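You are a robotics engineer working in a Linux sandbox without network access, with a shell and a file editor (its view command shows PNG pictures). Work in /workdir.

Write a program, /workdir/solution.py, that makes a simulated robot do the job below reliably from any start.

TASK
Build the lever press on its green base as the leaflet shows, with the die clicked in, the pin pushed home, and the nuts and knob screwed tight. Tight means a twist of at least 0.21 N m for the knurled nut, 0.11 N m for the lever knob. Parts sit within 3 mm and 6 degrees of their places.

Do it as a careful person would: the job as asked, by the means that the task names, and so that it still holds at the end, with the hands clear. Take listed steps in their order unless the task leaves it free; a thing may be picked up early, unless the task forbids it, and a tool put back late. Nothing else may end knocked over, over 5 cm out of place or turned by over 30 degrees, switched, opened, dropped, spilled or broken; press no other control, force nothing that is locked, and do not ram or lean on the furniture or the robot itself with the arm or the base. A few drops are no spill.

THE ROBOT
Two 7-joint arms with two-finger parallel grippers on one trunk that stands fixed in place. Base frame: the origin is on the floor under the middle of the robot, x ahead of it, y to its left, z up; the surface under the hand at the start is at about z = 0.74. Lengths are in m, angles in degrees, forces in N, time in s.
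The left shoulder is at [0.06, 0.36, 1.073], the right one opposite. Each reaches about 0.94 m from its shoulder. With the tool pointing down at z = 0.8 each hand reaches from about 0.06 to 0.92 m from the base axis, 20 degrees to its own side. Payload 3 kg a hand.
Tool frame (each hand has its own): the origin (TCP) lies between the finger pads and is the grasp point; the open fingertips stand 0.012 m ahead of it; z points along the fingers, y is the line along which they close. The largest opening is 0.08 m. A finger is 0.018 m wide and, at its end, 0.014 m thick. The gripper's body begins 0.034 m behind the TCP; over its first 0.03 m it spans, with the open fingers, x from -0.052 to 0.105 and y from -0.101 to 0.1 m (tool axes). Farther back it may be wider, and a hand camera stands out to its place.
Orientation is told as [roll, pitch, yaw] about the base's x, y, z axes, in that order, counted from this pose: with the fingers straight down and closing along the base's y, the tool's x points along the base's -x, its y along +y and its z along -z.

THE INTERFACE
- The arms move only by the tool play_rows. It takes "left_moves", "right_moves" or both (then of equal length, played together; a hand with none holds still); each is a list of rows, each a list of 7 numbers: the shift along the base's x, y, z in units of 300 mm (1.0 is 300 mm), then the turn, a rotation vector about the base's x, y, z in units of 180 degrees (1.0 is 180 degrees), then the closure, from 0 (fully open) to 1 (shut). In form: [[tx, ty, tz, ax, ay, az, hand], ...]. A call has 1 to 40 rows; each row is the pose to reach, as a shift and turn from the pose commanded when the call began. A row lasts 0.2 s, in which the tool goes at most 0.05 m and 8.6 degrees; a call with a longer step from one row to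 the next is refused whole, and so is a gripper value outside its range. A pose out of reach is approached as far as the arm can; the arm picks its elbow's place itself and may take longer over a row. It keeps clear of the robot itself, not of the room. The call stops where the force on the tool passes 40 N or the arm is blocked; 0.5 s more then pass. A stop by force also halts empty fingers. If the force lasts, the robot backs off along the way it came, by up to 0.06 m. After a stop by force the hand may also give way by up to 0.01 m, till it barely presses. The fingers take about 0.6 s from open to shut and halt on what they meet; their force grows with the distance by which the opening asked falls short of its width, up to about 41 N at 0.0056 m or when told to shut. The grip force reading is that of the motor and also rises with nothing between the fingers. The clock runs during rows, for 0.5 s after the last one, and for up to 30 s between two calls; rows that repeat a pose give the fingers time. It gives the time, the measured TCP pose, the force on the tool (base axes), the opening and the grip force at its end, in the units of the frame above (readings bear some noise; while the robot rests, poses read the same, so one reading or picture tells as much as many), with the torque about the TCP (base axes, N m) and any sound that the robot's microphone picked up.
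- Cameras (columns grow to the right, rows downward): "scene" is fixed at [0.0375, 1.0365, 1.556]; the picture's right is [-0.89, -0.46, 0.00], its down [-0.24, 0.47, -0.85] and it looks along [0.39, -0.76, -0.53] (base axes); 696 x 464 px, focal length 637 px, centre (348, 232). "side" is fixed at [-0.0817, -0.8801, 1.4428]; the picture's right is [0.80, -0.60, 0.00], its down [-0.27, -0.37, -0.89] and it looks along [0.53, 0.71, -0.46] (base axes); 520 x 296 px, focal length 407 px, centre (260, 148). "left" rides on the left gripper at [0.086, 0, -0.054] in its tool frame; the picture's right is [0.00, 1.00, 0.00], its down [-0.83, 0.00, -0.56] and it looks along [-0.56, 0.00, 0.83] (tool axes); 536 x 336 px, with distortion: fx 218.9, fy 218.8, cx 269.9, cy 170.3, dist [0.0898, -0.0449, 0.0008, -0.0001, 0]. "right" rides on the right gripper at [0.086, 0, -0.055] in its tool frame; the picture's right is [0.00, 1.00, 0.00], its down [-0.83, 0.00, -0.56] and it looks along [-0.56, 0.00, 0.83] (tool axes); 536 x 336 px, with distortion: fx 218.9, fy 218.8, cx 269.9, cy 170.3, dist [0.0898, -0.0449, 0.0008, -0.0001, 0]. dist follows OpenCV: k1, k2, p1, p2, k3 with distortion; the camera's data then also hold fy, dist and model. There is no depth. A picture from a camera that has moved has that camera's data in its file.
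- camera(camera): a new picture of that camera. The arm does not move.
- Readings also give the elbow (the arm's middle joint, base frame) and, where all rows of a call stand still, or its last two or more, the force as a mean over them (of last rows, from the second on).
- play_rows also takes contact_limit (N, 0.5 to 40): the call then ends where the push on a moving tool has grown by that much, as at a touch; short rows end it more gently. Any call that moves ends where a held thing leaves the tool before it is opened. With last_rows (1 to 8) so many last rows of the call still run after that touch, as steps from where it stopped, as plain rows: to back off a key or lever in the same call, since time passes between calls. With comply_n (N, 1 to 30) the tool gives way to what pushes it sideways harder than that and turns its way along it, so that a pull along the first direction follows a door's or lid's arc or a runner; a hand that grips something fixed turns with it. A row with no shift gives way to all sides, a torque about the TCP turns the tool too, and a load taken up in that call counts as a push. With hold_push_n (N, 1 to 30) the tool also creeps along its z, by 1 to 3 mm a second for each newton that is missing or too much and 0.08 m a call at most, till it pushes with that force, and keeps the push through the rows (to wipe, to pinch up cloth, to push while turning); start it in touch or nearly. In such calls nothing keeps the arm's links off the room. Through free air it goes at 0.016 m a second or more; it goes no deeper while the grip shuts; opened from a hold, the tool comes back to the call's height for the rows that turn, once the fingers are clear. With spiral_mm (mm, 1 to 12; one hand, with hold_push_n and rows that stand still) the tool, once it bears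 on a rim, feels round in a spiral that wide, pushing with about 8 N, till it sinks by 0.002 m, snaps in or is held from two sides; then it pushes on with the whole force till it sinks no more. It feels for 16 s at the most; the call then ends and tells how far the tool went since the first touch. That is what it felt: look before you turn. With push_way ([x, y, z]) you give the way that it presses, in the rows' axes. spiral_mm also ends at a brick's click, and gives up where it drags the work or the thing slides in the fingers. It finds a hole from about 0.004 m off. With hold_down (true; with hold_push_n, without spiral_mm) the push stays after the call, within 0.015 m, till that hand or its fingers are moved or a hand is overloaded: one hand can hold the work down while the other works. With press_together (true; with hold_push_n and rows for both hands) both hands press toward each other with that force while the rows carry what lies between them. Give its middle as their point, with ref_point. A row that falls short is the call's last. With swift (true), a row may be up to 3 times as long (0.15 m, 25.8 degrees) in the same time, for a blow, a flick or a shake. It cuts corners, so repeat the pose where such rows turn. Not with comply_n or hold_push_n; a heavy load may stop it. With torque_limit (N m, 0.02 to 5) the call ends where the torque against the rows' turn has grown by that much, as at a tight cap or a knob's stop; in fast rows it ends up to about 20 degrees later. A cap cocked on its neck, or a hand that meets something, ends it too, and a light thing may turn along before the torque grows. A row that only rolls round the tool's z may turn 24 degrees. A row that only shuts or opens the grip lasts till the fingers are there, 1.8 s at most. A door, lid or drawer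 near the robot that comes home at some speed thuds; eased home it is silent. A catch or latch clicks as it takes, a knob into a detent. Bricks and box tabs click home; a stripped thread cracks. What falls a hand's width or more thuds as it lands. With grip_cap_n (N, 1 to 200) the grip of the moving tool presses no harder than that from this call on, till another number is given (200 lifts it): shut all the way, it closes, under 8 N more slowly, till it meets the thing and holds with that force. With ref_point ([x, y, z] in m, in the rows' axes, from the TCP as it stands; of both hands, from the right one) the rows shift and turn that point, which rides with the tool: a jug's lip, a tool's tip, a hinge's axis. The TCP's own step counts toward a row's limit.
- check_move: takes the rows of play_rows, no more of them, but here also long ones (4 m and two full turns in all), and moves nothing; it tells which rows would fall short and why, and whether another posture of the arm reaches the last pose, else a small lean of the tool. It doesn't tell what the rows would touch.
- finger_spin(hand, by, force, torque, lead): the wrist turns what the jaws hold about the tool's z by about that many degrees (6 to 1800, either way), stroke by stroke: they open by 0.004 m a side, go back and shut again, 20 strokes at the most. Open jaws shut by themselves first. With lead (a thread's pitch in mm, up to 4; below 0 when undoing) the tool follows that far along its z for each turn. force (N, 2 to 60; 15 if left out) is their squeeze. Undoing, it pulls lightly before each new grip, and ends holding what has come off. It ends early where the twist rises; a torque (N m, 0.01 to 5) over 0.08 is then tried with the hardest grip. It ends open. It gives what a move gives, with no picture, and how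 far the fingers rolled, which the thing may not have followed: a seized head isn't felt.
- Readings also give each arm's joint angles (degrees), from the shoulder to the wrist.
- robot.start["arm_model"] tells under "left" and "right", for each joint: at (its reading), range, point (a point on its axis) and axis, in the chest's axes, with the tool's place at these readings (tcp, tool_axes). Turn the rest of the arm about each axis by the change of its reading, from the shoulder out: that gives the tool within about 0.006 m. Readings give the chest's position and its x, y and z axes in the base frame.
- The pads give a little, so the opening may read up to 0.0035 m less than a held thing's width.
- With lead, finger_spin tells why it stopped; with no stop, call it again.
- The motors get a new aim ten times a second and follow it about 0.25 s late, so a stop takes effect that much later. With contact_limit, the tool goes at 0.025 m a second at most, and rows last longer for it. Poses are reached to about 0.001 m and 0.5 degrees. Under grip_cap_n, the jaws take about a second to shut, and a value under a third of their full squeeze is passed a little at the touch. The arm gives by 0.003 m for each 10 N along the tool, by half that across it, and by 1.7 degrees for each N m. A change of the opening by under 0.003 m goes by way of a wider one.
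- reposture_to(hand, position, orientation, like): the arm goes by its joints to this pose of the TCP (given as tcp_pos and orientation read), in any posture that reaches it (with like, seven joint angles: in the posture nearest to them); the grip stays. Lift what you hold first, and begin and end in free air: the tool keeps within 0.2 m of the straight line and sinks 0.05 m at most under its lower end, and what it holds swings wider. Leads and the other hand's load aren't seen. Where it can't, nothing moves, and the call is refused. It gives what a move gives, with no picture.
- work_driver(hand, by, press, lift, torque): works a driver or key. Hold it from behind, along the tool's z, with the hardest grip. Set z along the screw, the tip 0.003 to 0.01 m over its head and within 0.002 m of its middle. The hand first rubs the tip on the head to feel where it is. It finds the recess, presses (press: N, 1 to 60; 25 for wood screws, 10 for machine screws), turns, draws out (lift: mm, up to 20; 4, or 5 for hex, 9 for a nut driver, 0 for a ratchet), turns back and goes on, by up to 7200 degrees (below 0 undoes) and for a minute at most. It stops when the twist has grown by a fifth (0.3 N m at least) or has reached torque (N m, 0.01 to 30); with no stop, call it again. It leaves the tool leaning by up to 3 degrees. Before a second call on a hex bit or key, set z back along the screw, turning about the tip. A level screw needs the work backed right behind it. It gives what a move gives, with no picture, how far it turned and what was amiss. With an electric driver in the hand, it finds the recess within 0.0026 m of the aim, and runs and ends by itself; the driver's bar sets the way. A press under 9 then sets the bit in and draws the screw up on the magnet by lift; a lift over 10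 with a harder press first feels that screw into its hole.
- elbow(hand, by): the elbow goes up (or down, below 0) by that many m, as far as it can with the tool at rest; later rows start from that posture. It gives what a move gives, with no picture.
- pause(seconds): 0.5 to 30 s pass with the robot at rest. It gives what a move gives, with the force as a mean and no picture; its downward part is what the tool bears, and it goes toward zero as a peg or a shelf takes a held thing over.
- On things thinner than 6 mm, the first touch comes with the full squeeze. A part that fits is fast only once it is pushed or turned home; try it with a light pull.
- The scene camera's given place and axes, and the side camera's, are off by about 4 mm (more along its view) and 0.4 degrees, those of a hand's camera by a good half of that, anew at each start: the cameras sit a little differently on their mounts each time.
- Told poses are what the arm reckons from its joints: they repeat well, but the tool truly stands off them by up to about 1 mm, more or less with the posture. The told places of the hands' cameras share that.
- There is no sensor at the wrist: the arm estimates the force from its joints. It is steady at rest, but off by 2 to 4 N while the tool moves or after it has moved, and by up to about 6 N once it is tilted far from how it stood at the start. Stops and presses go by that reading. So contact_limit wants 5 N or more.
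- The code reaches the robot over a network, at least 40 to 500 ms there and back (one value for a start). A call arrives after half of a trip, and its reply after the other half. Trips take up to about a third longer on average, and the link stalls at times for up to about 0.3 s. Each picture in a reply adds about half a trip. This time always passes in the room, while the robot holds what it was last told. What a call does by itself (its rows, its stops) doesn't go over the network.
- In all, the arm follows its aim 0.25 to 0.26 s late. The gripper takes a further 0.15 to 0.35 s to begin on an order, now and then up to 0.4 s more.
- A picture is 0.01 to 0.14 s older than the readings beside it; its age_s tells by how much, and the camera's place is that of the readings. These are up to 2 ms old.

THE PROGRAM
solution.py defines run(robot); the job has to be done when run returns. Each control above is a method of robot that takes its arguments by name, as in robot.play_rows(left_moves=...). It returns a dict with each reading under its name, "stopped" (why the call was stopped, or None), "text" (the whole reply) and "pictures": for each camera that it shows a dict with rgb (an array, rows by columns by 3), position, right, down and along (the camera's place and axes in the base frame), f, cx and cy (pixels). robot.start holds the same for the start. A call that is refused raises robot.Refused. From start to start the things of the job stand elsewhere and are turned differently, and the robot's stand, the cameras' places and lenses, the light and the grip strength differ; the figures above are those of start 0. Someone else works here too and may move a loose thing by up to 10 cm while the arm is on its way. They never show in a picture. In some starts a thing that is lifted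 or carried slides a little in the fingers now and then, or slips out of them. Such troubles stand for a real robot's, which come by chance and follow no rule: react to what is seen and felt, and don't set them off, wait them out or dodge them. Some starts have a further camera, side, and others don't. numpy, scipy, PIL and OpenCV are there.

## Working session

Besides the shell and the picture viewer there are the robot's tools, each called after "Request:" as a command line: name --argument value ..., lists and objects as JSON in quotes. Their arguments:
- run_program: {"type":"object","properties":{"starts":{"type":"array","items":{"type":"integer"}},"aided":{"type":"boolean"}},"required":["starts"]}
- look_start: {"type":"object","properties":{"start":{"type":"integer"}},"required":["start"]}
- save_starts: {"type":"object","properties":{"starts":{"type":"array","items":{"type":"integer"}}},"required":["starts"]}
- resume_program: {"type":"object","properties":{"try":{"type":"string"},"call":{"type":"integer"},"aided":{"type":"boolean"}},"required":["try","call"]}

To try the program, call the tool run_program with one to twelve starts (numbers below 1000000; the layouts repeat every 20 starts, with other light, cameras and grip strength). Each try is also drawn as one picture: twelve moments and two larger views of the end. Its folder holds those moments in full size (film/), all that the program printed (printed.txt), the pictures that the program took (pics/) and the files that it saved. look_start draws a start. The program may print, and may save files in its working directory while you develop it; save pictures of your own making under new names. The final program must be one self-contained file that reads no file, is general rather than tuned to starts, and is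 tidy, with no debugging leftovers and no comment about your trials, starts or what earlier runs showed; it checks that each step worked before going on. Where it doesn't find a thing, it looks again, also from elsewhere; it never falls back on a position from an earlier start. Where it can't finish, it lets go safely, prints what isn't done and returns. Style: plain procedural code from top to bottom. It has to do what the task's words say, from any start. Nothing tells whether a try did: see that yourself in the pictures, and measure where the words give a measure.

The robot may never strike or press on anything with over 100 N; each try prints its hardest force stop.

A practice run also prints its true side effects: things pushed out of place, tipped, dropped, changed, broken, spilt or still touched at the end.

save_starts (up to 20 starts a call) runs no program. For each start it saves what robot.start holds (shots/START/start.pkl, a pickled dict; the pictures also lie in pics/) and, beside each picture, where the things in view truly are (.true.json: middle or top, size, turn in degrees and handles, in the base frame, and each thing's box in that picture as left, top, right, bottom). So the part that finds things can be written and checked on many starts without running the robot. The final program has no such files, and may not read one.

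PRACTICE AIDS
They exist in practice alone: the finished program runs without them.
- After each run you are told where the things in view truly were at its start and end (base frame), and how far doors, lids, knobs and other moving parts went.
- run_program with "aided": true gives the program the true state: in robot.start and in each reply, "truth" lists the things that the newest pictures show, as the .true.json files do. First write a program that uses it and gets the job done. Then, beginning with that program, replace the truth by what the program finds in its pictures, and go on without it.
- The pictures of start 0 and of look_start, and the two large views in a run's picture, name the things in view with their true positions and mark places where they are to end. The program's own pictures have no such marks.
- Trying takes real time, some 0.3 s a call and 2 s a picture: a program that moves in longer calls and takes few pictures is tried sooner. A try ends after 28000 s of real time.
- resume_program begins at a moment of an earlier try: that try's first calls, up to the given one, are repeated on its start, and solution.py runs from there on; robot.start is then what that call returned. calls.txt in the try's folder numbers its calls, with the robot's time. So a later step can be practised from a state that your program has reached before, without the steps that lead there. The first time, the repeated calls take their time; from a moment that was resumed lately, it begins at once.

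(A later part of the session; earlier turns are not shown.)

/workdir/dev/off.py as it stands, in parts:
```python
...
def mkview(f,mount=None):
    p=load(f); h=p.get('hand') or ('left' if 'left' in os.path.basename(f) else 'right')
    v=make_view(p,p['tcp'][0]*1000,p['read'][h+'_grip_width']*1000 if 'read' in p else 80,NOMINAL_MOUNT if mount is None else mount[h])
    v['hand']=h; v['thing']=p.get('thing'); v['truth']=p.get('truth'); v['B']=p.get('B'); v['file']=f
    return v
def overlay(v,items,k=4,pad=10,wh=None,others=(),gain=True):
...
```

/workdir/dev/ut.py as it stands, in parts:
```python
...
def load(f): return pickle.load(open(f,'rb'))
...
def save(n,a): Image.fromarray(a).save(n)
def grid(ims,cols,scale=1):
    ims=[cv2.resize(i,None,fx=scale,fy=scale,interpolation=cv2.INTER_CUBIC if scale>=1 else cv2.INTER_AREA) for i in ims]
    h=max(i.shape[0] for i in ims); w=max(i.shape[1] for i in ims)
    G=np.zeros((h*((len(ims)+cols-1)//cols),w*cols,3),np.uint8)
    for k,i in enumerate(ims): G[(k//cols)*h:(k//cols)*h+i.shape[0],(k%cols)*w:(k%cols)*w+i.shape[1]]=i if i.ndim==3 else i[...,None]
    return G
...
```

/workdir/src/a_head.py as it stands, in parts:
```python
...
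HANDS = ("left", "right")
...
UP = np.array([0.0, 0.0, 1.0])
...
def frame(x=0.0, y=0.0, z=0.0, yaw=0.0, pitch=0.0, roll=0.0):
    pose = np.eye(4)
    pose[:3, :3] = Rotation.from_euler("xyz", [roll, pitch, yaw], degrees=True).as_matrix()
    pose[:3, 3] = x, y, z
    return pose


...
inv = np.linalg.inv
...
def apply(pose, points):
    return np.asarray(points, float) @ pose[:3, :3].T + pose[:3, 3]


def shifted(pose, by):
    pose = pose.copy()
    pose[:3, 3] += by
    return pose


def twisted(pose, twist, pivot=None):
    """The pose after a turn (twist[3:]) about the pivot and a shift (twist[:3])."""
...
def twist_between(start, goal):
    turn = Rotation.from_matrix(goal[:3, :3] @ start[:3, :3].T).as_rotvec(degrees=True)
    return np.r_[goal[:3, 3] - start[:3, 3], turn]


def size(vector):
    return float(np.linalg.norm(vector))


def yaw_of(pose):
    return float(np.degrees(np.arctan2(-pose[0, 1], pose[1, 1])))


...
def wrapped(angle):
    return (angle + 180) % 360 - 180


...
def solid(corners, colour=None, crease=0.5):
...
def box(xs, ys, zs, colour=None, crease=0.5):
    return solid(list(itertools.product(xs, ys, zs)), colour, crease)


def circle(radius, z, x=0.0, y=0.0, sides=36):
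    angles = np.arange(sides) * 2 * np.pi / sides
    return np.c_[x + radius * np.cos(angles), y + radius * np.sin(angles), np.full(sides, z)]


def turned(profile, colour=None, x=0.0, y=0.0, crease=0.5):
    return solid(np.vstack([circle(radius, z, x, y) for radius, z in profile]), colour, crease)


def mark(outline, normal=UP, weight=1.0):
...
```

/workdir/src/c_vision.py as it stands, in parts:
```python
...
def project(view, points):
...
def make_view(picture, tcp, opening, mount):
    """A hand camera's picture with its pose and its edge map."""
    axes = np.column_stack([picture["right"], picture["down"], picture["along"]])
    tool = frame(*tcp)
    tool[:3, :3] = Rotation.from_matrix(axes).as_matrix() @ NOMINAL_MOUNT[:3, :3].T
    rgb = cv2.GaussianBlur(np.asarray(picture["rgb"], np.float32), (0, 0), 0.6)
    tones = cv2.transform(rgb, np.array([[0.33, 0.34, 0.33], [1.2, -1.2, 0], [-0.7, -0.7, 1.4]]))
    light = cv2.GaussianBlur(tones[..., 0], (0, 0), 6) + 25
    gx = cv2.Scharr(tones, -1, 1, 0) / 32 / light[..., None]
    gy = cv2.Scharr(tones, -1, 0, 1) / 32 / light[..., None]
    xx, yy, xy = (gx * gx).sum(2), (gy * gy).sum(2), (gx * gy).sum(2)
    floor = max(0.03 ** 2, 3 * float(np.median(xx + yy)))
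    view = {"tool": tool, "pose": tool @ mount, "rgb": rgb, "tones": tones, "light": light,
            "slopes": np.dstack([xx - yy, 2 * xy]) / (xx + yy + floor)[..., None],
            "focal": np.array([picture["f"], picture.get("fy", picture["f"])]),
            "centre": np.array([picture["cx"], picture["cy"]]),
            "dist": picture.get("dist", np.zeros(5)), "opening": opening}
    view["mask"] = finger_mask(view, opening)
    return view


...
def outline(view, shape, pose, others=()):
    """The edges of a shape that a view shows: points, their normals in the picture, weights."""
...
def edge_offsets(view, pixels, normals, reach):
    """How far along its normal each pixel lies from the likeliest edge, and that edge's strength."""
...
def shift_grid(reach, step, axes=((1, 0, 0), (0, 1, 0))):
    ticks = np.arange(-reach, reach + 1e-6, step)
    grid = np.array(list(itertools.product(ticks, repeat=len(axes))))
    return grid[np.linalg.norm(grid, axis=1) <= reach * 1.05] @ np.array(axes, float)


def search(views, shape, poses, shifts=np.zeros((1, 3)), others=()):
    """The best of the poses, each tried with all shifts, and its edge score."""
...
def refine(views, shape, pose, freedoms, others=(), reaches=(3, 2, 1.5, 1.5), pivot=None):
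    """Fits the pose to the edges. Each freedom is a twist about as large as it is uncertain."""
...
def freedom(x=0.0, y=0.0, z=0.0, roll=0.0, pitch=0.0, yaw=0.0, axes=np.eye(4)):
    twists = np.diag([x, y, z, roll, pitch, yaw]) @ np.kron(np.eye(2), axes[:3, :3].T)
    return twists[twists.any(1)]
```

View /workdir/v/a.png

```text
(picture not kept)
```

```bash
cd /workdir
cat > src/b_kit.py <<'E'
# ---------------------------------------------------------------- the hand and the kit

NOMINAL_MOUNT = frame(86, 0, -55, pitch=-34.23) @ frame(yaw=90)
FINGER = [box((-8.8, 8.8), (0, 15.3), (-6, 9.3)),
          solid([(x, y, z) for x in (-9.5, 9.5) for y, z in ((9.5, -6), (16.5, -6), (19, -23), (27, -23))]),
          box((-10.5, 10.5), (12, 27), (-45, -23))]
FINGER_LINES = [((8.8, 10.2, -5), (8.8, 10.2, 8.3)), ((8.8, 2, 9.3), (8.8, 9.5, 9.3)),
                ((-7, 9.3, -6), (7, 9.3, -6)), ((8.8, 15.3, -5), (8.8, 15.3, 7.5)),
                ((8.8, 17.7, -8), (8.8, 25.8, -21))]


def ring(outer, inner, height, colour, bevel=0.5):
    profile = [(outer - bevel, 0), (outer, bevel), (outer, height - bevel), (outer - bevel, height)]
    return [turned(profile, colour, crease=0), mark(circle(outer - bevel / 2, height), weight=0.3),
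            mark(circle(inner, height)), mark(circle(inner, 0), -UP)]


def cross_hole(x, y, z, radius):
    return mark(circle(radius, y, x, z, 18)[:, [0, 2, 1]], [0, np.sign(y), 0])


POSTS = (48.0, -48.0)
PLATE = [box((-47.7, 47.7), (-79.7, 79.7), (0, 14), "green", 0),
         mark([(-42.5, -35, 14.2), (-29.5, -35, 14.2), (-29.5, 35, 14.2), (-42.5, 35, 14.2)], weight=2),
         mark(circle(12.6, 14))]
PLATE += [mark(circle(4.3, 14.7, x, y, 14)) for x in (38, -38) for y in (70, -70)]
PILLARS = [turned(profile, y=y, crease=0) for y in POSTS
           for profile in ([(6, 14), (6, 82), (5, 83)], [(4, 83), (4, 106.5), (2.8, 108)])]
HEX = circle(8.08, 0, sides=6)[:, :2]
SHAPES = {
    "base": PLATE + PILLARS,
    "die": ring(12, 9.5, 20, "pale")[:3],
    "seat": ring(12.7, 6.7, 8, "brass"),
    "spring": [turned([(9, 0.3), (9, 33.7)], "pale", crease=1), mark(circle(7.2, 33.8))],
    "buffer": ring(11, 6.7, 12, "black"),
    "washer": ring(11, 4.6, 5, "pale"),
    "nut": [turned([(14, 5), (14, 16)], "brass"), turned([(8, 0), (8, 5)], "brass"),
            mark(circle(4.3, 16)), mark(circle(4.3, 0), -UP)],
    "punch": [turned([(7, 24), (7, 67), (6, 68)], crease=1), turned([(4, 0), (5, 1), (5, 24)])],
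    "knob": [turned([(9, 8), (13.5, 14), (15, 22), (14.2, 29), (10, 34.5), (3, 36)], "red", crease=0),
             turned([(9, 0), (9, 8)], "red", crease=0)],
    "bar": [box((-16, 16), (-66, 66), (0, 14), "blue"), mark(circle(5.3, 14))]
    + [mark(circle(6.6, 14, y=y)) for y in POSTS],
    "bridge": [box((-16, 16), (-66, 66), (0, 14), "green", 0.3), box((15, 24), (-14, 14), (0, 14), "green", 0),
               box((23, 46), (-14, 14), (0, 31), "green", 0), mark(circle(7.5, 14))]
    + [mark(circle(4.5, 14, y=y), weight=2) for y in POSTS]
    + [solid([(x, side * y, z) for x, y, z in itertools.product((23, 46), (6.5, 14), (30, 46))]
             + [(x, side * y, 49) for x in (25, 45) for y in (8.5, 14)], "green", 0) for side in (1, -1)]
    + [cross_hole(35, y, 38, 3.6) for y in (14, -14)],
    "lever": [box((-81, 58), (-6, 6), (0, 14), "grey"), box((26.5, 33), (-10, 10), (0, 14), "grey", 0),
              box((57.5, 81), (-14, 14), (0, 20), "grey"), turned([(3, 14), (3, 21), (2.2, 22)], x=-71.5)]
    + [cross_hole(46, y, 7, 3.6) for y in (6, -6)],
    "pin": [solid([(x, y, z + 7) for x, z in HEX for y in (-10, 10)], "brass"),
            solid(np.vstack([circle(r, y, 0, 7, 24)[:, [0, 2, 1]] for r, y in ((3, 10), (3, 39), (1.6, 43))]),
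                  "pale", 0)],
}


E
cat > src/d_calib.py <<'E'
# ---------------------------------------------------------------- calibration

def finger_marks(opening):
    lines = [(np.array(line) + [0, opening / 2, 0]) * [1, side, 1] for line in FINGER_LINES for side in (1, -1)]
    return [mark(line, [1, 0, 0], 0.5) for line in lines]


def mount_from_fingers(views):
    """The camera's place on the hand, told by where its pictures show the fingers."""
    marks = finger_marks(views[0]["opening"])
    views = [dict(view, pose=NOMINAL_MOUNT, mask=np.ones_like(view["mask"])) for view in views]
    pose = search(views, marks, [np.eye(4)], shift_grid(7, 0.7, np.eye(3)))[0]
    pose = refine(views, marks, pose, freedom(3, 3, 3, yaw=0.5, axes=NOMINAL_MOUNT))[0]
    return inv(pose) @ NOMINAL_MOUNT


def calibrate(views, mount, base):
    """Fits the camera's place on the hand and the base's pose to the fingers and the base in the views."""
    marks = finger_marks(views[0]["opening"])

    def unpack(x):
        return twisted(mount, x[:6]), twisted(base, np.r_[x[6:9], 0, 0, x[9]]), x[10:].reshape(-1, 3)

    def scenes(x):
        camera, place, sags = unpack(x)
        for view, sag in zip(views, sags):
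            yield dict(view, pose=camera, mask=np.ones_like(view["mask"])), marks, ()
            yield dict(view, pose=inv(place) @ shifted(view["tool"], sag) @ camera), PLATE, [(PILLARS, np.eye(4))]

    def residuals(x):
        errors = [((project(view, points) - pixels) * normals).sum(1) * weights
                  for (view, _, _), (points, pixels, normals, weights) in zip(scenes(x), found)]
        return np.concatenate(errors + [twist_between(NOMINAL_MOUNT, unpack(x)[0]) * np.repeat([0.03, 0.5], 3),
                                        x[10:] * 0.3])

    x = np.zeros(10 + 3 * len(views))
    for reach in (3, 2, 1.5):
        found = []
        for view, shape, others in scenes(x):
            points, normals, weights = outline(view, shape, np.eye(4), others)
            pixels = project(view, points)
            offsets, strength = edge_offsets(view, pixels, normals, reach)
            found.append((points, pixels + normals * offsets[:, None], normals, 0.07 * np.sqrt(weights * strength)))
        x = least_squares(residuals, x, loss="cauchy", f_scale=0.035 * reach, max_nfev=8).x
    return unpack(x)[:2]


E
cat > /tmp/j.py <<'E'
exec(open('/workdir/dev/off.py').read())
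from multiprocessing import Pool
def job(a):
    d,h=a
    V=[mkview(f) for f in sorted(glob.glob(f'{d}/base_{h}*.pkl')+glob.glob(f'{d}/high_{h}.pkl'))]
    B=load(d+'/sur_left0.pkl')['B']*1000
    t=time.time()
    m0=mount_from_fingers(V[:3])
    for v in V: v['pose']=v['tool']@m0
    b,s=search(V[:3],SHAPES['base'],[frame(*B)],shift_grid(30,1.5))
    b,s=refine(V,SHAPES['base'],b,freedom(3,3,3,yaw=2))
    m,b2=calibrate(V,m0,b)
    return d,h,m0,m,b,b2,s,time.time()-t
R=Pool(2).map(job,[(d,h) for d in sorted(glob.glob('runs/005_*')) for h in HANDS])
C={}; A=[]
for d,h,m0,m,b,b2,s,t in R:
    C[d,h]=m,b2; A.append(np.r_[twist_between(NOMINAL_MOUNT,m0),twist_between(NOMINAL_MOUNT,m),b[2,3],b2[2,3]])
    print(d[14:],h[0],A[-1][6:12],b2[:3,3],round(yaw_of(b2),2),round(s,2),round(t))
print(np.mean(A,0),np.std(A,0),sep='\n')
pickle.dump(C,open('dev/cal.pkl','wb'))
E
python3 /tmp/j.py
```

```text
0 l [-2.85 -1.27  0.01  0.07  0.09 -0.38] [644.03  89.86 741.15] -0.01 0.8 1
0 r [-4.33  0.28  4.39 -0.04  0.15 -0.23] [643.64  91.17 741.39] 0.22 0.78 1
1 l [ 1.21  0.99 -0.42 -0.32  0.43 -0.62] [593.46  39.82 740.86] 0.22 0.8 1
1 r [ 1.72  0.03 -4.5  -0.39  0.24 -0.35] [593.74  40.02 740.9 ] 0.32 0.79 1
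11 l [-2.18 -1.65  1.65  0.33  0.03 -0.25] [694.35 140.56 740.53] 0.22 0.83 2
11 r [ 3.96 -0.51 -3.87 -0.08  0.18 -0.37] [694.19 139.55 740.46] 0.21 0.8 1
12 l [-0.37 -0.72  1.22 -0.24 -0.    0.01] [693.61  90.19 740.21] -0.01 0.78 1
12 r [ 1.3  -1.45 -2.91 -0.18 -0.01 -0.35] [694.29  89.24 740.68] 0.13 0.81 1
14 l [ 3.41  2.07 -0.55 -0.21  0.15 -0.14] [494.41 -10.15 740.85] 0.05 0.82 1
14 r [-0.23  1.36  2.45 -0.21 -0.24  0.02] [494.39 -10.2  740.65] 0.0 0.78 1
15 l [ 3.5  -0.48 -2.93 -0.06  0.14 -0.09] [644.43 -10.37 739.84] 0.2 0.77 1
15 r [-0.82 -2.09  3.52 -0.05 -0.06 -0.08] [644.08 -10.8  740.18] 0.09 0.76 1
16 l [-0.08 -1.42 -2.61  0.01  0.22  0.  ] [593.4  138.95 739.4 ] -0.2 0.82 1
16 r [ 0.71  1.63 -4.56  0.06 -0.15 -0.33] [595.13 140.8  740.79] 0.27 0.78 2
2 l [ 0.09  0.44  2.9   0.19  0.01 -0.3 ] [494.75  90.3  740.91] 0.18 0.82 1
2 r [-1.55 -0.59 -0.41  0.13  0.28 -0.11] [493.93  90.41 741.18] 0.13 0.81 1
3 l [-1.05 -3.35 -0.65 -0.04  0.15 -0.25] [644.11  89.45 740.78] 0.14 0.82 1
3 r [ 1.66  1.63 -0.4  -0.1   0.03 -0.26] [644.06  89.56 740.61] 0.15 0.8 1
4 l [ 0.29 -1.06  0.72  0.04  0.08 -0.01] [693.87  89.6  740.02] 0.02 0.82 1
4 r [ 1.12 -1.05 -3.32  0.1  -0.09 -0.27] [693.9   90.24 740.28] 0.14 0.8 1
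5 l [-3.33 -0.2   1.65 -0.03 -0.03 -0.23] [643.67  -9.69 740.56] 0.14 0.79 1
5 r [ 1.06  0.12 -3.14 -0.07  0.3  -0.36] [643.44  -9.32 741.43] 0.22 0.79 2
9 l [ 0.32 -0.18 -1.43 -0.04  0.17  0.06] [694.35 -10.04 740.62] -0.0 0.83 1
9 r [ 1.06 -0.29 -4.98 -0.12  0.28 -0.1 ] [695.18 -10.9  741.42] -0.02 0.82 1
[  0.27   0.03  -0.62   0.06   0.    -0.08   0.19  -0.32  -0.76  -0.05   0.1   -0.21 739.96 740.65]
[2.06 1.44 2.59 0.1  0.   0.14 2.03 1.26 2.65 0.16 0.15 0.16 0.58 0.49]
```

```bash
cd /workdir; cp /tmp/j.py dev/calall.py; cat > /tmp/k.py <<'E'
exec(open('/workdir/dev/off.py').read())
import scipy.sparse as sp, scipy.sparse.linalg as spl
C=load('dev/cal.pkl')
names={}; rows=[];cols=[];vals=[];rhs=[];wts=[];grp=[]
def col(k): return names.setdefault(k,len(names))
def addrows(J,off,w,g):
    n0=len(rhs)
    for k,j in J.items(): rows.extend(range(n0,n0+len(off))); cols.extend([col(k)]*len(off)); vals.extend(j)
    rhs.extend(off); wts.extend(w); grp.extend([g]*len(off))
def seg(a,b,n=UP): return [mark([a,b],n,0.5)]
for (d,h),(m,b) in C.items():
    bt=frame(round((b[0,3]+5)/50)*50-5,round((b[1,3]+10)/50)*50-10,740); db=twist_between(bt,b)
    for f in sorted(glob.glob(f'{d}/base_{h}*.pkl')+glob.glob(f'{d}/high_{h}.pkl')+glob.glob(f'{d}/sur_{h}[03].pkl')):
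        v=mkview(f,{h:m}); G=[]
        eye=apply(inv(b),v['pose'][:3,3])
        for s in(1,-1):
            G.append(('px'+('n' if s*eye[0]>47 else 'f'),seg((s*47.7,-76,14),(s*47.7,76,14)),[s,0,0],1))
            G.append(('py'+('n' if s*eye[1]>79 else 'f'),seg((-44,s*79.7,14),(44,s*79.7,14)),[0,s,0],1))
            if s*eye[0]>90: G.append(('bx',seg((s*47.7,-76,0),(s*47.7,76,0)),[s,0,0],1))
            if s*eye[1]>120: G.append(('by',seg((-44,s*79.7,0),(44,s*79.7,0)),[0,s,0],1))
            G.append(('ly',seg((-41,s*35,14.2),(-31,s*35,14.2)),[0,s,0],1))
            G.append((f'lx{s}',seg((-36+6.5*s,-33,14.2),(-36+6.5*s,33,14.2)),[1,0,0],1))
            for k,(line,dr) in enumerate(zip(FINGER_LINES,[(0,1,0),(0,0,1),(0,1,0),(0,1,0),(0,1,0)])):
                G.append((f'f{k}',[mark((np.array(line)+[0,40,0])*[1,s,1],[1,0,0],.5)],np.array(dr)*[1,s,1],0))
        G.append(('screw',PLATE[3:],[0,0,1],1)); G.append(('sock',PLATE[2:3],[0,0,1],1))
        for g,shape,dr,onbase in G:
            T=inv(b)@v['tool'] if onbase else np.eye(4)
            w=dict(v,pose=T@m) if onbase else dict(v,pose=m,mask=np.ones_like(v['mask']))
            P,N,W=outline(w,shape,np.eye(4),[(PILLARS,np.eye(4))] if onbase else ())
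            if len(P)<2: continue
            px=project(w,P); off,st=edge_offsets(w,px,N,1.5)
            dp=lambda q:((q-px)*N).sum(1)*100
            J={g:dp(project(w,P+np.array(dr)/100))}
            for k in range(6): J[d,h,'m',k]=dp(project(dict(w,pose=T@twisted(m,np.eye(6)[k]/100)),P))
            if onbase:
                for k in (0,1,2,5): J[d,h,'b',k]=dp(project(w,apply(twisted(np.eye(4),np.eye(6)[k]/100),P)))
                for k in range(3): J[f,'s',k]=J[d,h,'b',k]
                if g[0]=='l': J['lz']=J[d,h,'b',2]
            J['cx']=N[:,0];J['cy']=N[:,1];J['foc']=((px-v['centre'])*N).sum(1)/219
            addrows(J,off,W*st,g)
    tm=twist_between(NOMINAL_MOUNT,m)
    for k in range(6): addrows({(d,h,'m',k):[1]},[-tm[k]],[1/(2 if k<3 else .15)**2],'prior')
    for k in (0,1,2,5): addrows({(d,h,'b',k):[1]},[-db[k]],[1/(.6 if k<3 else .1)**2],'prior')
for k in list(names):
    if isinstance(k,str): addrows({k:[1]},[0],[1],'prior')
    elif k[1]=='s': addrows({k:[1]},[0],[1/.25**2],'prior')
A=sp.csr_matrix((vals,(rows,cols))); rhs=np.array(rhs); wts=np.array(wts); grp=np.array(grp); x=np.zeros(A.shape[1])
for it in range(5):
    r=rhs-A@x; w=np.where(grp=='prior',wts,wts/(1+(r/.4)**2)**2)
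    x=spl.spsolve((A.T@sp.diags(w)@A).tocsc(),A.T@(w*rhs))
print({k:(round(float(x[i]),2),round(float(np.median(abs(r[grp==k]))),2) if (grp==k).any() else '') for k,i in names.items() if isinstance(k,str)})
Ms=np.array([twist_between(NOMINAL_MOUNT,m)+[x[names[d,h,'m',k]] for k in range(6)] for (d,h),(m,b) in C.items()])
Bs=np.array([np.array([(b[0,3]+30)%50-25,(b[1,3]+35)%50-25,b[2,3]-740,yaw_of(b)])+[x[names[d,h,'b',k]] for k in (0,1,2,5)] for (d,h),(m,b) in C.items()])
print(Ms.mean(0),Ms.std(0),Bs.mean(0),Bs.std(0),np.std([x[i] for k,i in names.items() if k[1]=='s']))
E
python3 /tmp/k.py
```

```text
{'pxf': (0.18, 0.1), 'cx': (-0.27, ''), 'cy': (-0.58, ''), 'foc': (0.05, ''), 'pyf': (0.08, 0.13), 'ly': (0.19, 0.16), 'lz': (0.54, ''), 'lx1': (0.22, 0.1), 'f0': (-0.58, 0.1), 'f1': (0.11, 0.16), 'f2': (-1.03, 0.08), 'f3': (-0.7, 0.16), 'f4': (-0.03, 0.36), 'lx-1': (-0.11, 0.12), 'screw': (0.69, 0.33), 'sock': (0.84, 0.42), 'pxn': (-0.02, 0.5), 'bx': (-0.89, 0.15), 'pyn': (-0.23, 0.5), 'by': (-0.75, 0.19)}
[-0.37 -0.11  0.49  0.02  0.02 -0.08] [2.02 1.3  2.59 0.15 0.11 0.1 ] [-0.08 -0.09 -0.3   0.01] [0.33 0.46 0.42 0.06] 0.12426985315764727
```

```bash
cd /workdir; python3 - <<'E'
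import re
s=open('src/b_kit.py').read()
a=s.index('FINGER_LINES'); b=s.index('\n\n\ndef ring')
s=s[:a]+'''FINGER_LINES = [((8.8, 9.65, -5), (8.8, 9.65, 8.3)), ((8.8, 2, 9.4), (8.8, 9, 9.4)),
                ((-7, 8.3, -6), (7, 8.3, -6)), ((8.8, 14.65, -5), (8.8, 14.65, 7.5))]'''+s[b:]
a=s.index('PLATE = '); b=s.index('PILLARS =')
s=s[:a]+'''PLATE = [box((-47.85, 47.85), (-79.8, 79.8), (0.8, 14), "green", 0),
         mark([(-42.6, -35.2, 14.7), (-29.3, -35.2, 14.7), (-29.3, 35.2, 14.7), (-42.6, 35.2, 14.7)], weight=2),
         mark(circle(12.6, 14), weight=0.3)]
PLATE += [mark(circle(4.3, 15.4, x, y, 14), weight=0.5) for x in (38, -38) for y in (70, -70)]
'''+s[b:]
open('src/b_kit.py','w').write(s)
s=open('src/c_vision.py').read()
s=s.replace('np.array([picture["cx"], picture["cy"]]),','np.array([picture["cx"], picture["cy"]]) - 0.5,')
open('src/c_vision.py','w').write(s)
E
python3 dev/calall.py | tail -26 | cut -c1-90 | awk 'NR%3==0 || NR>24'
cat > /tmp/l.py <<'E'
exec(open('/workdir/dev/off.py').read())
C=load('dev/cal.pkl')
def truepose(t):
    k=t['name'].split()[-1]; c=np.array(t['centre'])*1000; z=t['foot_top_z'][0]*1000
    if k=='bar': return frame(c[0],c[1],z,t['yaw']+90)
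    if k=='bridge': return frame(c[0],c[1],z,t['yaw']+90)@frame(x=-15)
    if k=='lever': return frame(c[0],c[1],z,t['yaw']+90)
    if k=='pin': return frame(c[0],c[1],z,t['yaw']+90)@frame(y=-16.5)
    return frame(c[0],c[1],z)
out={}
for f in sorted(glob.glob('runs/005_*/part_*.pkl')):
    d=os.path.dirname(f); v=mkview(f,{h:C[d,h][0] for h in HANDS}); t=v['thing']; k=t['name'].split()[-1]
    if k!='knob' and not any(q['centre']==t['centre'] for q in v['truth']): continue
    T=truepose(t)
    p,s=search([v],SHAPES[k],[T],shift_grid(12,0.7)); p,s=refine([v],SHAPES[k],p,freedom(5,5,yaw=5 if k in('bar','bridge','lever','pin') else 0))
    if size(v['tool'][:2,3]-T[:2,3])>30 or s<0.3: print('skip',f,round(s,2)); continue
    out.setdefault(k,[]).append((f,p,s,v['tool'][:3,:3].T@(p-T)[:3,3],yaw_of(p)-yaw_of(T)))
ims=[]
for k,L in out.items():
    E=np.array([np.r_[e[:2],wrapped(y),s] for f,p,s,e,y in L]); print(k,len(L),E.mean(0),E.std(0),E[:,3].min().round(2))
    for f,p,*_ in L[4:6]:
        d=os.path.dirname(f); v=mkview(f,{h:C[d,h][0] for h in HANDS})
        if k not in('bar','bridge','lever'): ims.append(overlay(v,[(SHAPES[k],p)],k=4.5,wh=(64,64)) if k not in('punch','pin') else overlay(v,[(SHAPES[k],p)],k=3,wh=(96,96)))
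pickle.dump(out,open('dev/partfits.pkl','wb'))
save('v/a.png',grid(ims,6))
E
sed -n '/^def truepose/,/^    return frame(c\[0\],c\[1\],z)$/p' /tmp/l.py >> dev/off.py; python3 /tmp/l.py
```

```text
1 l [ 0.65  1.22  0.87 -0.19  0.31 -0.46] [594.76  39.76 739.64] 0.1 0.83 1
11 r [ 3.36 -0.32 -2.58 -0.01  0.1  -0.21] [694.86 139.65 739.3 ] 0.1 0.84 1
14 l [ 2.76  2.05  0.62 -0.15  0.12 -0.07] [495.33 -10.03 739.56] 0.02 0.84 1
15 r [-1.34 -2.4   4.72 -0.11 -0.17 -0.13] [645.08 -10.26 739.16] 0.15 0.8 1
2 l [-0.52  0.83  4.    0.31 -0.03 -0.05] [495.51  90.18 739.82] -0.01 0.84 1
3 r [ 1.07  1.51  0.77 -0.1  -0.   -0.2 ] [644.93  89.82 739.57] 0.14 0.82 1
5 l [-3.76 -0.02  2.95  0.05 -0.21 -0.07] [644.95  -9.57 739.4 ] 0.02 0.84 1
9 r [ 0.64 -0.25 -3.5  -0.06  0.13 -0.01] [696.04 -10.79 740.19] -0.06 0.83 1
[ -0.35  -0.14   0.51   0.03  -0.    -0.05  -0.35  -0.27   0.5   -0.     0.    -0.11 739.6
[2.04 1.41 2.52 0.09 0.   0.13 2.   1.25 2.58 0.17 0.13 0.13 0.53 0.5 ]
skip runs/005_start16/part_knob_right6.pkl 0.07
skip runs/005_start2/part_spring_left1.pkl 0.71
bar 12 [-0.01 -0.02  0.01  0.94] [0.42 0.52 0.19 0.02] 0.88
bridge 10 [-0.3   0.21  0.16  0.8 ] [0.59 0.53 0.25 0.04] 0.72
buffer 21 [0.19 0.01 0.   0.87] [0.63 0.53 0.   0.04] 0.78
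die 12 [ 0.3  -0.01  0.    0.79] [0.76 0.43 0.   0.11] 0.45
knob 11 [2.15 0.99 0.   0.81] [3.55 3.66 0.   0.03] 0.78
lever 12 [0.02 0.04 0.05 0.73] [0.29 0.6  0.3  0.06] 0.6
nut 24 [0.11 0.31 0.   0.79] [0.63 0.52 0.   0.04] 0.73
pin 12 [ 0.33 -0.33  0.16  0.73] [0.79 0.39 0.74 0.04] 0.67
punch 12 [0.42 0.06 0.   0.57] [0.57 0.53 0.   0.07] 0.43
seat 22 [ 0.13 -0.03  0.    0.79] [0.75 0.58 0.   0.07] 0.69
spring 23 [0.2 0.1 0.  0.7] [0.68 0.44 0.   0.03] 0.64
washer 24 [-0.07  0.02  0.    0.78] [0.77 0.44 0.   0.03] 0.72
```

View /workdir/v/a.png

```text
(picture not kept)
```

```bash
cd /workdir; cat > dev/dims.py <<'E'
exec(open('/workdir/dev/off.py').read())
from multiprocessing import Pool
C=load('dev/cal.pkl'); F=load('dev/partfits.pkl')
def rg(h,c): return lambda o,i,b,z0:[turned([(o-b,z0),(o,z0+b),(o,h-b),(o-b,h)],c,crease=0),mark(circle(o-b/2,h),weight=0.3),mark(circle(i,h))]
def brg(hx,hy,x0,x1,w,top,sl,fl,hz,hxx,rc,ro):
    return ([box((-hx,hx),(-hy,hy),(0.5,14),"green",0.3),box((15,24),(-w,w),(0.5,14),"green",0),box((x0,x1),(-w,w),(0.5,fl),"green",0),mark(circle(rc,14))]
    +[mark(circle(ro,14,y=y),weight=2) for y in POSTS]
    +[solid([(x,s*y,z) for x,y,z in itertools.product((x0,x1),(sl,w),(30,top-3))]+[(x,s*y,top) for x in (x0+2,x1-1) for y in (8.5,w)],"green",0) for s in (1,-1)]
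    +[cross_hole(hxx,y,hz,3.6) for y in (w,-w)]*3)
M={'seat':(rg(8,'brass'),[12.7,6.7,.5,0]),'buffer':(rg(12,'black'),[11,6.7,.5,0]),'die':(rg(20,'pale'),[12,9.5,.5,0]),'washer':(rg(5,'pale'),[11,4.6,.5,0]),
 'nut':(lambda o,i,z:[turned([(o,z),(o,16)]),mark(circle(i,16))],[14,4.3,5]),
 'spring':(lambda o,i,z0,z1:[turned([(o,z0),(o,z1)],crease=1),mark(circle(i,z1))],[9,7.2,.8,33.2]),
 'punch':(lambda o,i,z:[turned([(o,24),(o,z),(i,68)],crease=1)],[7,6,67]),
 'knob':(lambda a,b,c,d,e,f,g:[turned([(a,8),(b,14),(c,22),(d,28),(e,g-1.5),(3,g)],crease=0),turned([(f,0),(f,8)],crease=0)],[9,13.5,15,14.2,10,8,36]),
 'pin':(lambda a,l,r,y1,y2,r2:[solid([(x*a/8.08,y,z*a/8.08+7) for x,z in HEX for y in (-l,l)]),solid(np.vstack([circle(q,y,0,7,24)[:,[0,2,1]] for q,y in ((r,l),(r,y1),(r2,y2))]),None,0)],[8.08,10,3,39,43,1.6]),
 'bar':(lambda a,b,c,d,z:[box((-a,a),(-b,b),(z,14)),mark(circle(c,14))]+[mark(circle(d,14,y=y)) for y in POSTS],[16,66,5.3,6.6,0]),
 'lever':(lambda x0,w,l0,l1,lw,w0,w1,ww,sx,sz,sr,hx:[box((x0,58),(-w,w),(0.5,14)),box((l0,l1),(-lw,lw),(0.5,14),None,0),box((w0,w1),(-ww,ww),(0.5,20)),turned([(sr,14),(sr,sz-1),(sr-.8,sz)],x=sx)]+[cross_hole(hx,y,7,3.6) for y in (w,-w)],[-81,6,26.5,33,10,57.5,81,14,-71.5,21,3,46]),
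 'bridge':(brg,[16,66,23,46,14,49,6.5,31,38,35,7.5,4.5])}
def job(k):
    build,x=M[k]; x=np.array(x,float); D=[]
    for f,p,*_ in F[k]:
        d=os.path.dirname(f); mt={h:C[d,h][0] for h in HANDS}; vs=[mkview(f,mt)]
        if k=='knob':
            for g in glob.glob(d+'/base_right*.pkl')+glob.glob(d+'/part*right*.pkl'):
                if g!=f and size(load(g)['position']*1000-p[:3,3])<220: vs.append(mkview(g,mt))
            vs=vs[:4]
        for v in vs: del v['rgb']
        D.append([vs,p])
    fr=freedom(5,5,yaw=5 if k in('bar','bridge','lever','pin') else 0)
    def cost(x,upd=False):
        sh=build(*x); a=b=0
        for e in D:
            p=refine(e[0],sh,e[1],fr,reaches=(1.5,))[0]
            if upd: e[1]=p
            for v in e[0]:
                P,N,W=outline(v,sh,p)
                if len(P): off,st=edge_offsets(v,project(v,P),N,1.5); a+=(W*st*np.exp(-off**2/0.5)).sum(); b+=W.sum()
        return a/b
    c0=c=cost(x); x0=x.copy()
    for st in (.6,.3,.15):
        for i in range(len(x)):
            for sg in (1,-1):
                n=0
                while n<4:
                    y=x.copy(); y[i]+=sg*st
                    if k in('seat','buffer','die','washer') and y[2]<0.05: break
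                    cy=cost(y)
                    if cy<=c+1e-4: break
                    x,c=y,cy; n+=1
                if n: break
        c=cost(x,True)
    print(k,x0,'->',x,round(c0,2),round(c,2),flush=True)
Pool(2).map(job,sys.argv[1:] or list(M),1)
E
time python3 dev/dims.py
```

```text
seat [12.7  6.7  0.5  0. ] -> [12.7  7.   0.5 -0.6] 0.64 0.69
buffer [11.   6.7  0.5  0. ] -> [11.    6.55  0.35  1.35] 0.74 0.83
die [12.   9.5  0.5  0. ] -> [12.    9.05  0.5   0.3 ] 0.59 0.72
washer [11.   4.6  0.5  0. ] -> [10.85  4.6   0.35 -0.3 ] 0.63 0.65
nut [14.   4.3  5. ] -> [13.4   4.9   4.85] 0.44 0.7
punch [ 7.  6. 67.] -> [ 7.    5.55 66.4 ] 0.58 0.67
spring [ 9.   7.2  0.8 33.2] -> [ 9.    7.2   1.55 32.6 ] 0.56 0.61
pin [ 8.08 10.    3.   39.   43.    1.6 ] -> [ 7.93  9.7   2.1  39.9  42.1   1.9 ] 0.56 0.66
bar [16.  66.   5.3  6.6  0. ] -> [16.   66.    5.45  6.6   0.6 ] 0.79 0.81
knob [ 9.  13.5 15.  14.2 10.   8.  36. ] -> [11.85 14.55 15.   14.2   8.65  8.3  36.  ] 0.39 0.56
lever [-81.    6.   26.5  33.   10.   57.5  81.   14.  -71.5  21.    3.   46. ] -> [-81.3    6.15  26.35  32.4    9.85  57.8   80.85  13.85 -71.8   19.8    2.85  45.25] 0.61 0.66
bridge [16.  66.  23.  46.  14.  49.   6.5 31.  38.  35.   7.5  4.5] -> [15.85 66.15 22.25 45.85 13.85 49.6   6.5  31.6  38.6  34.1   7.5   4.5 ] 0.64 0.69
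real	0m21.563s
user	0m34.864s
sys	0m1.069s
```

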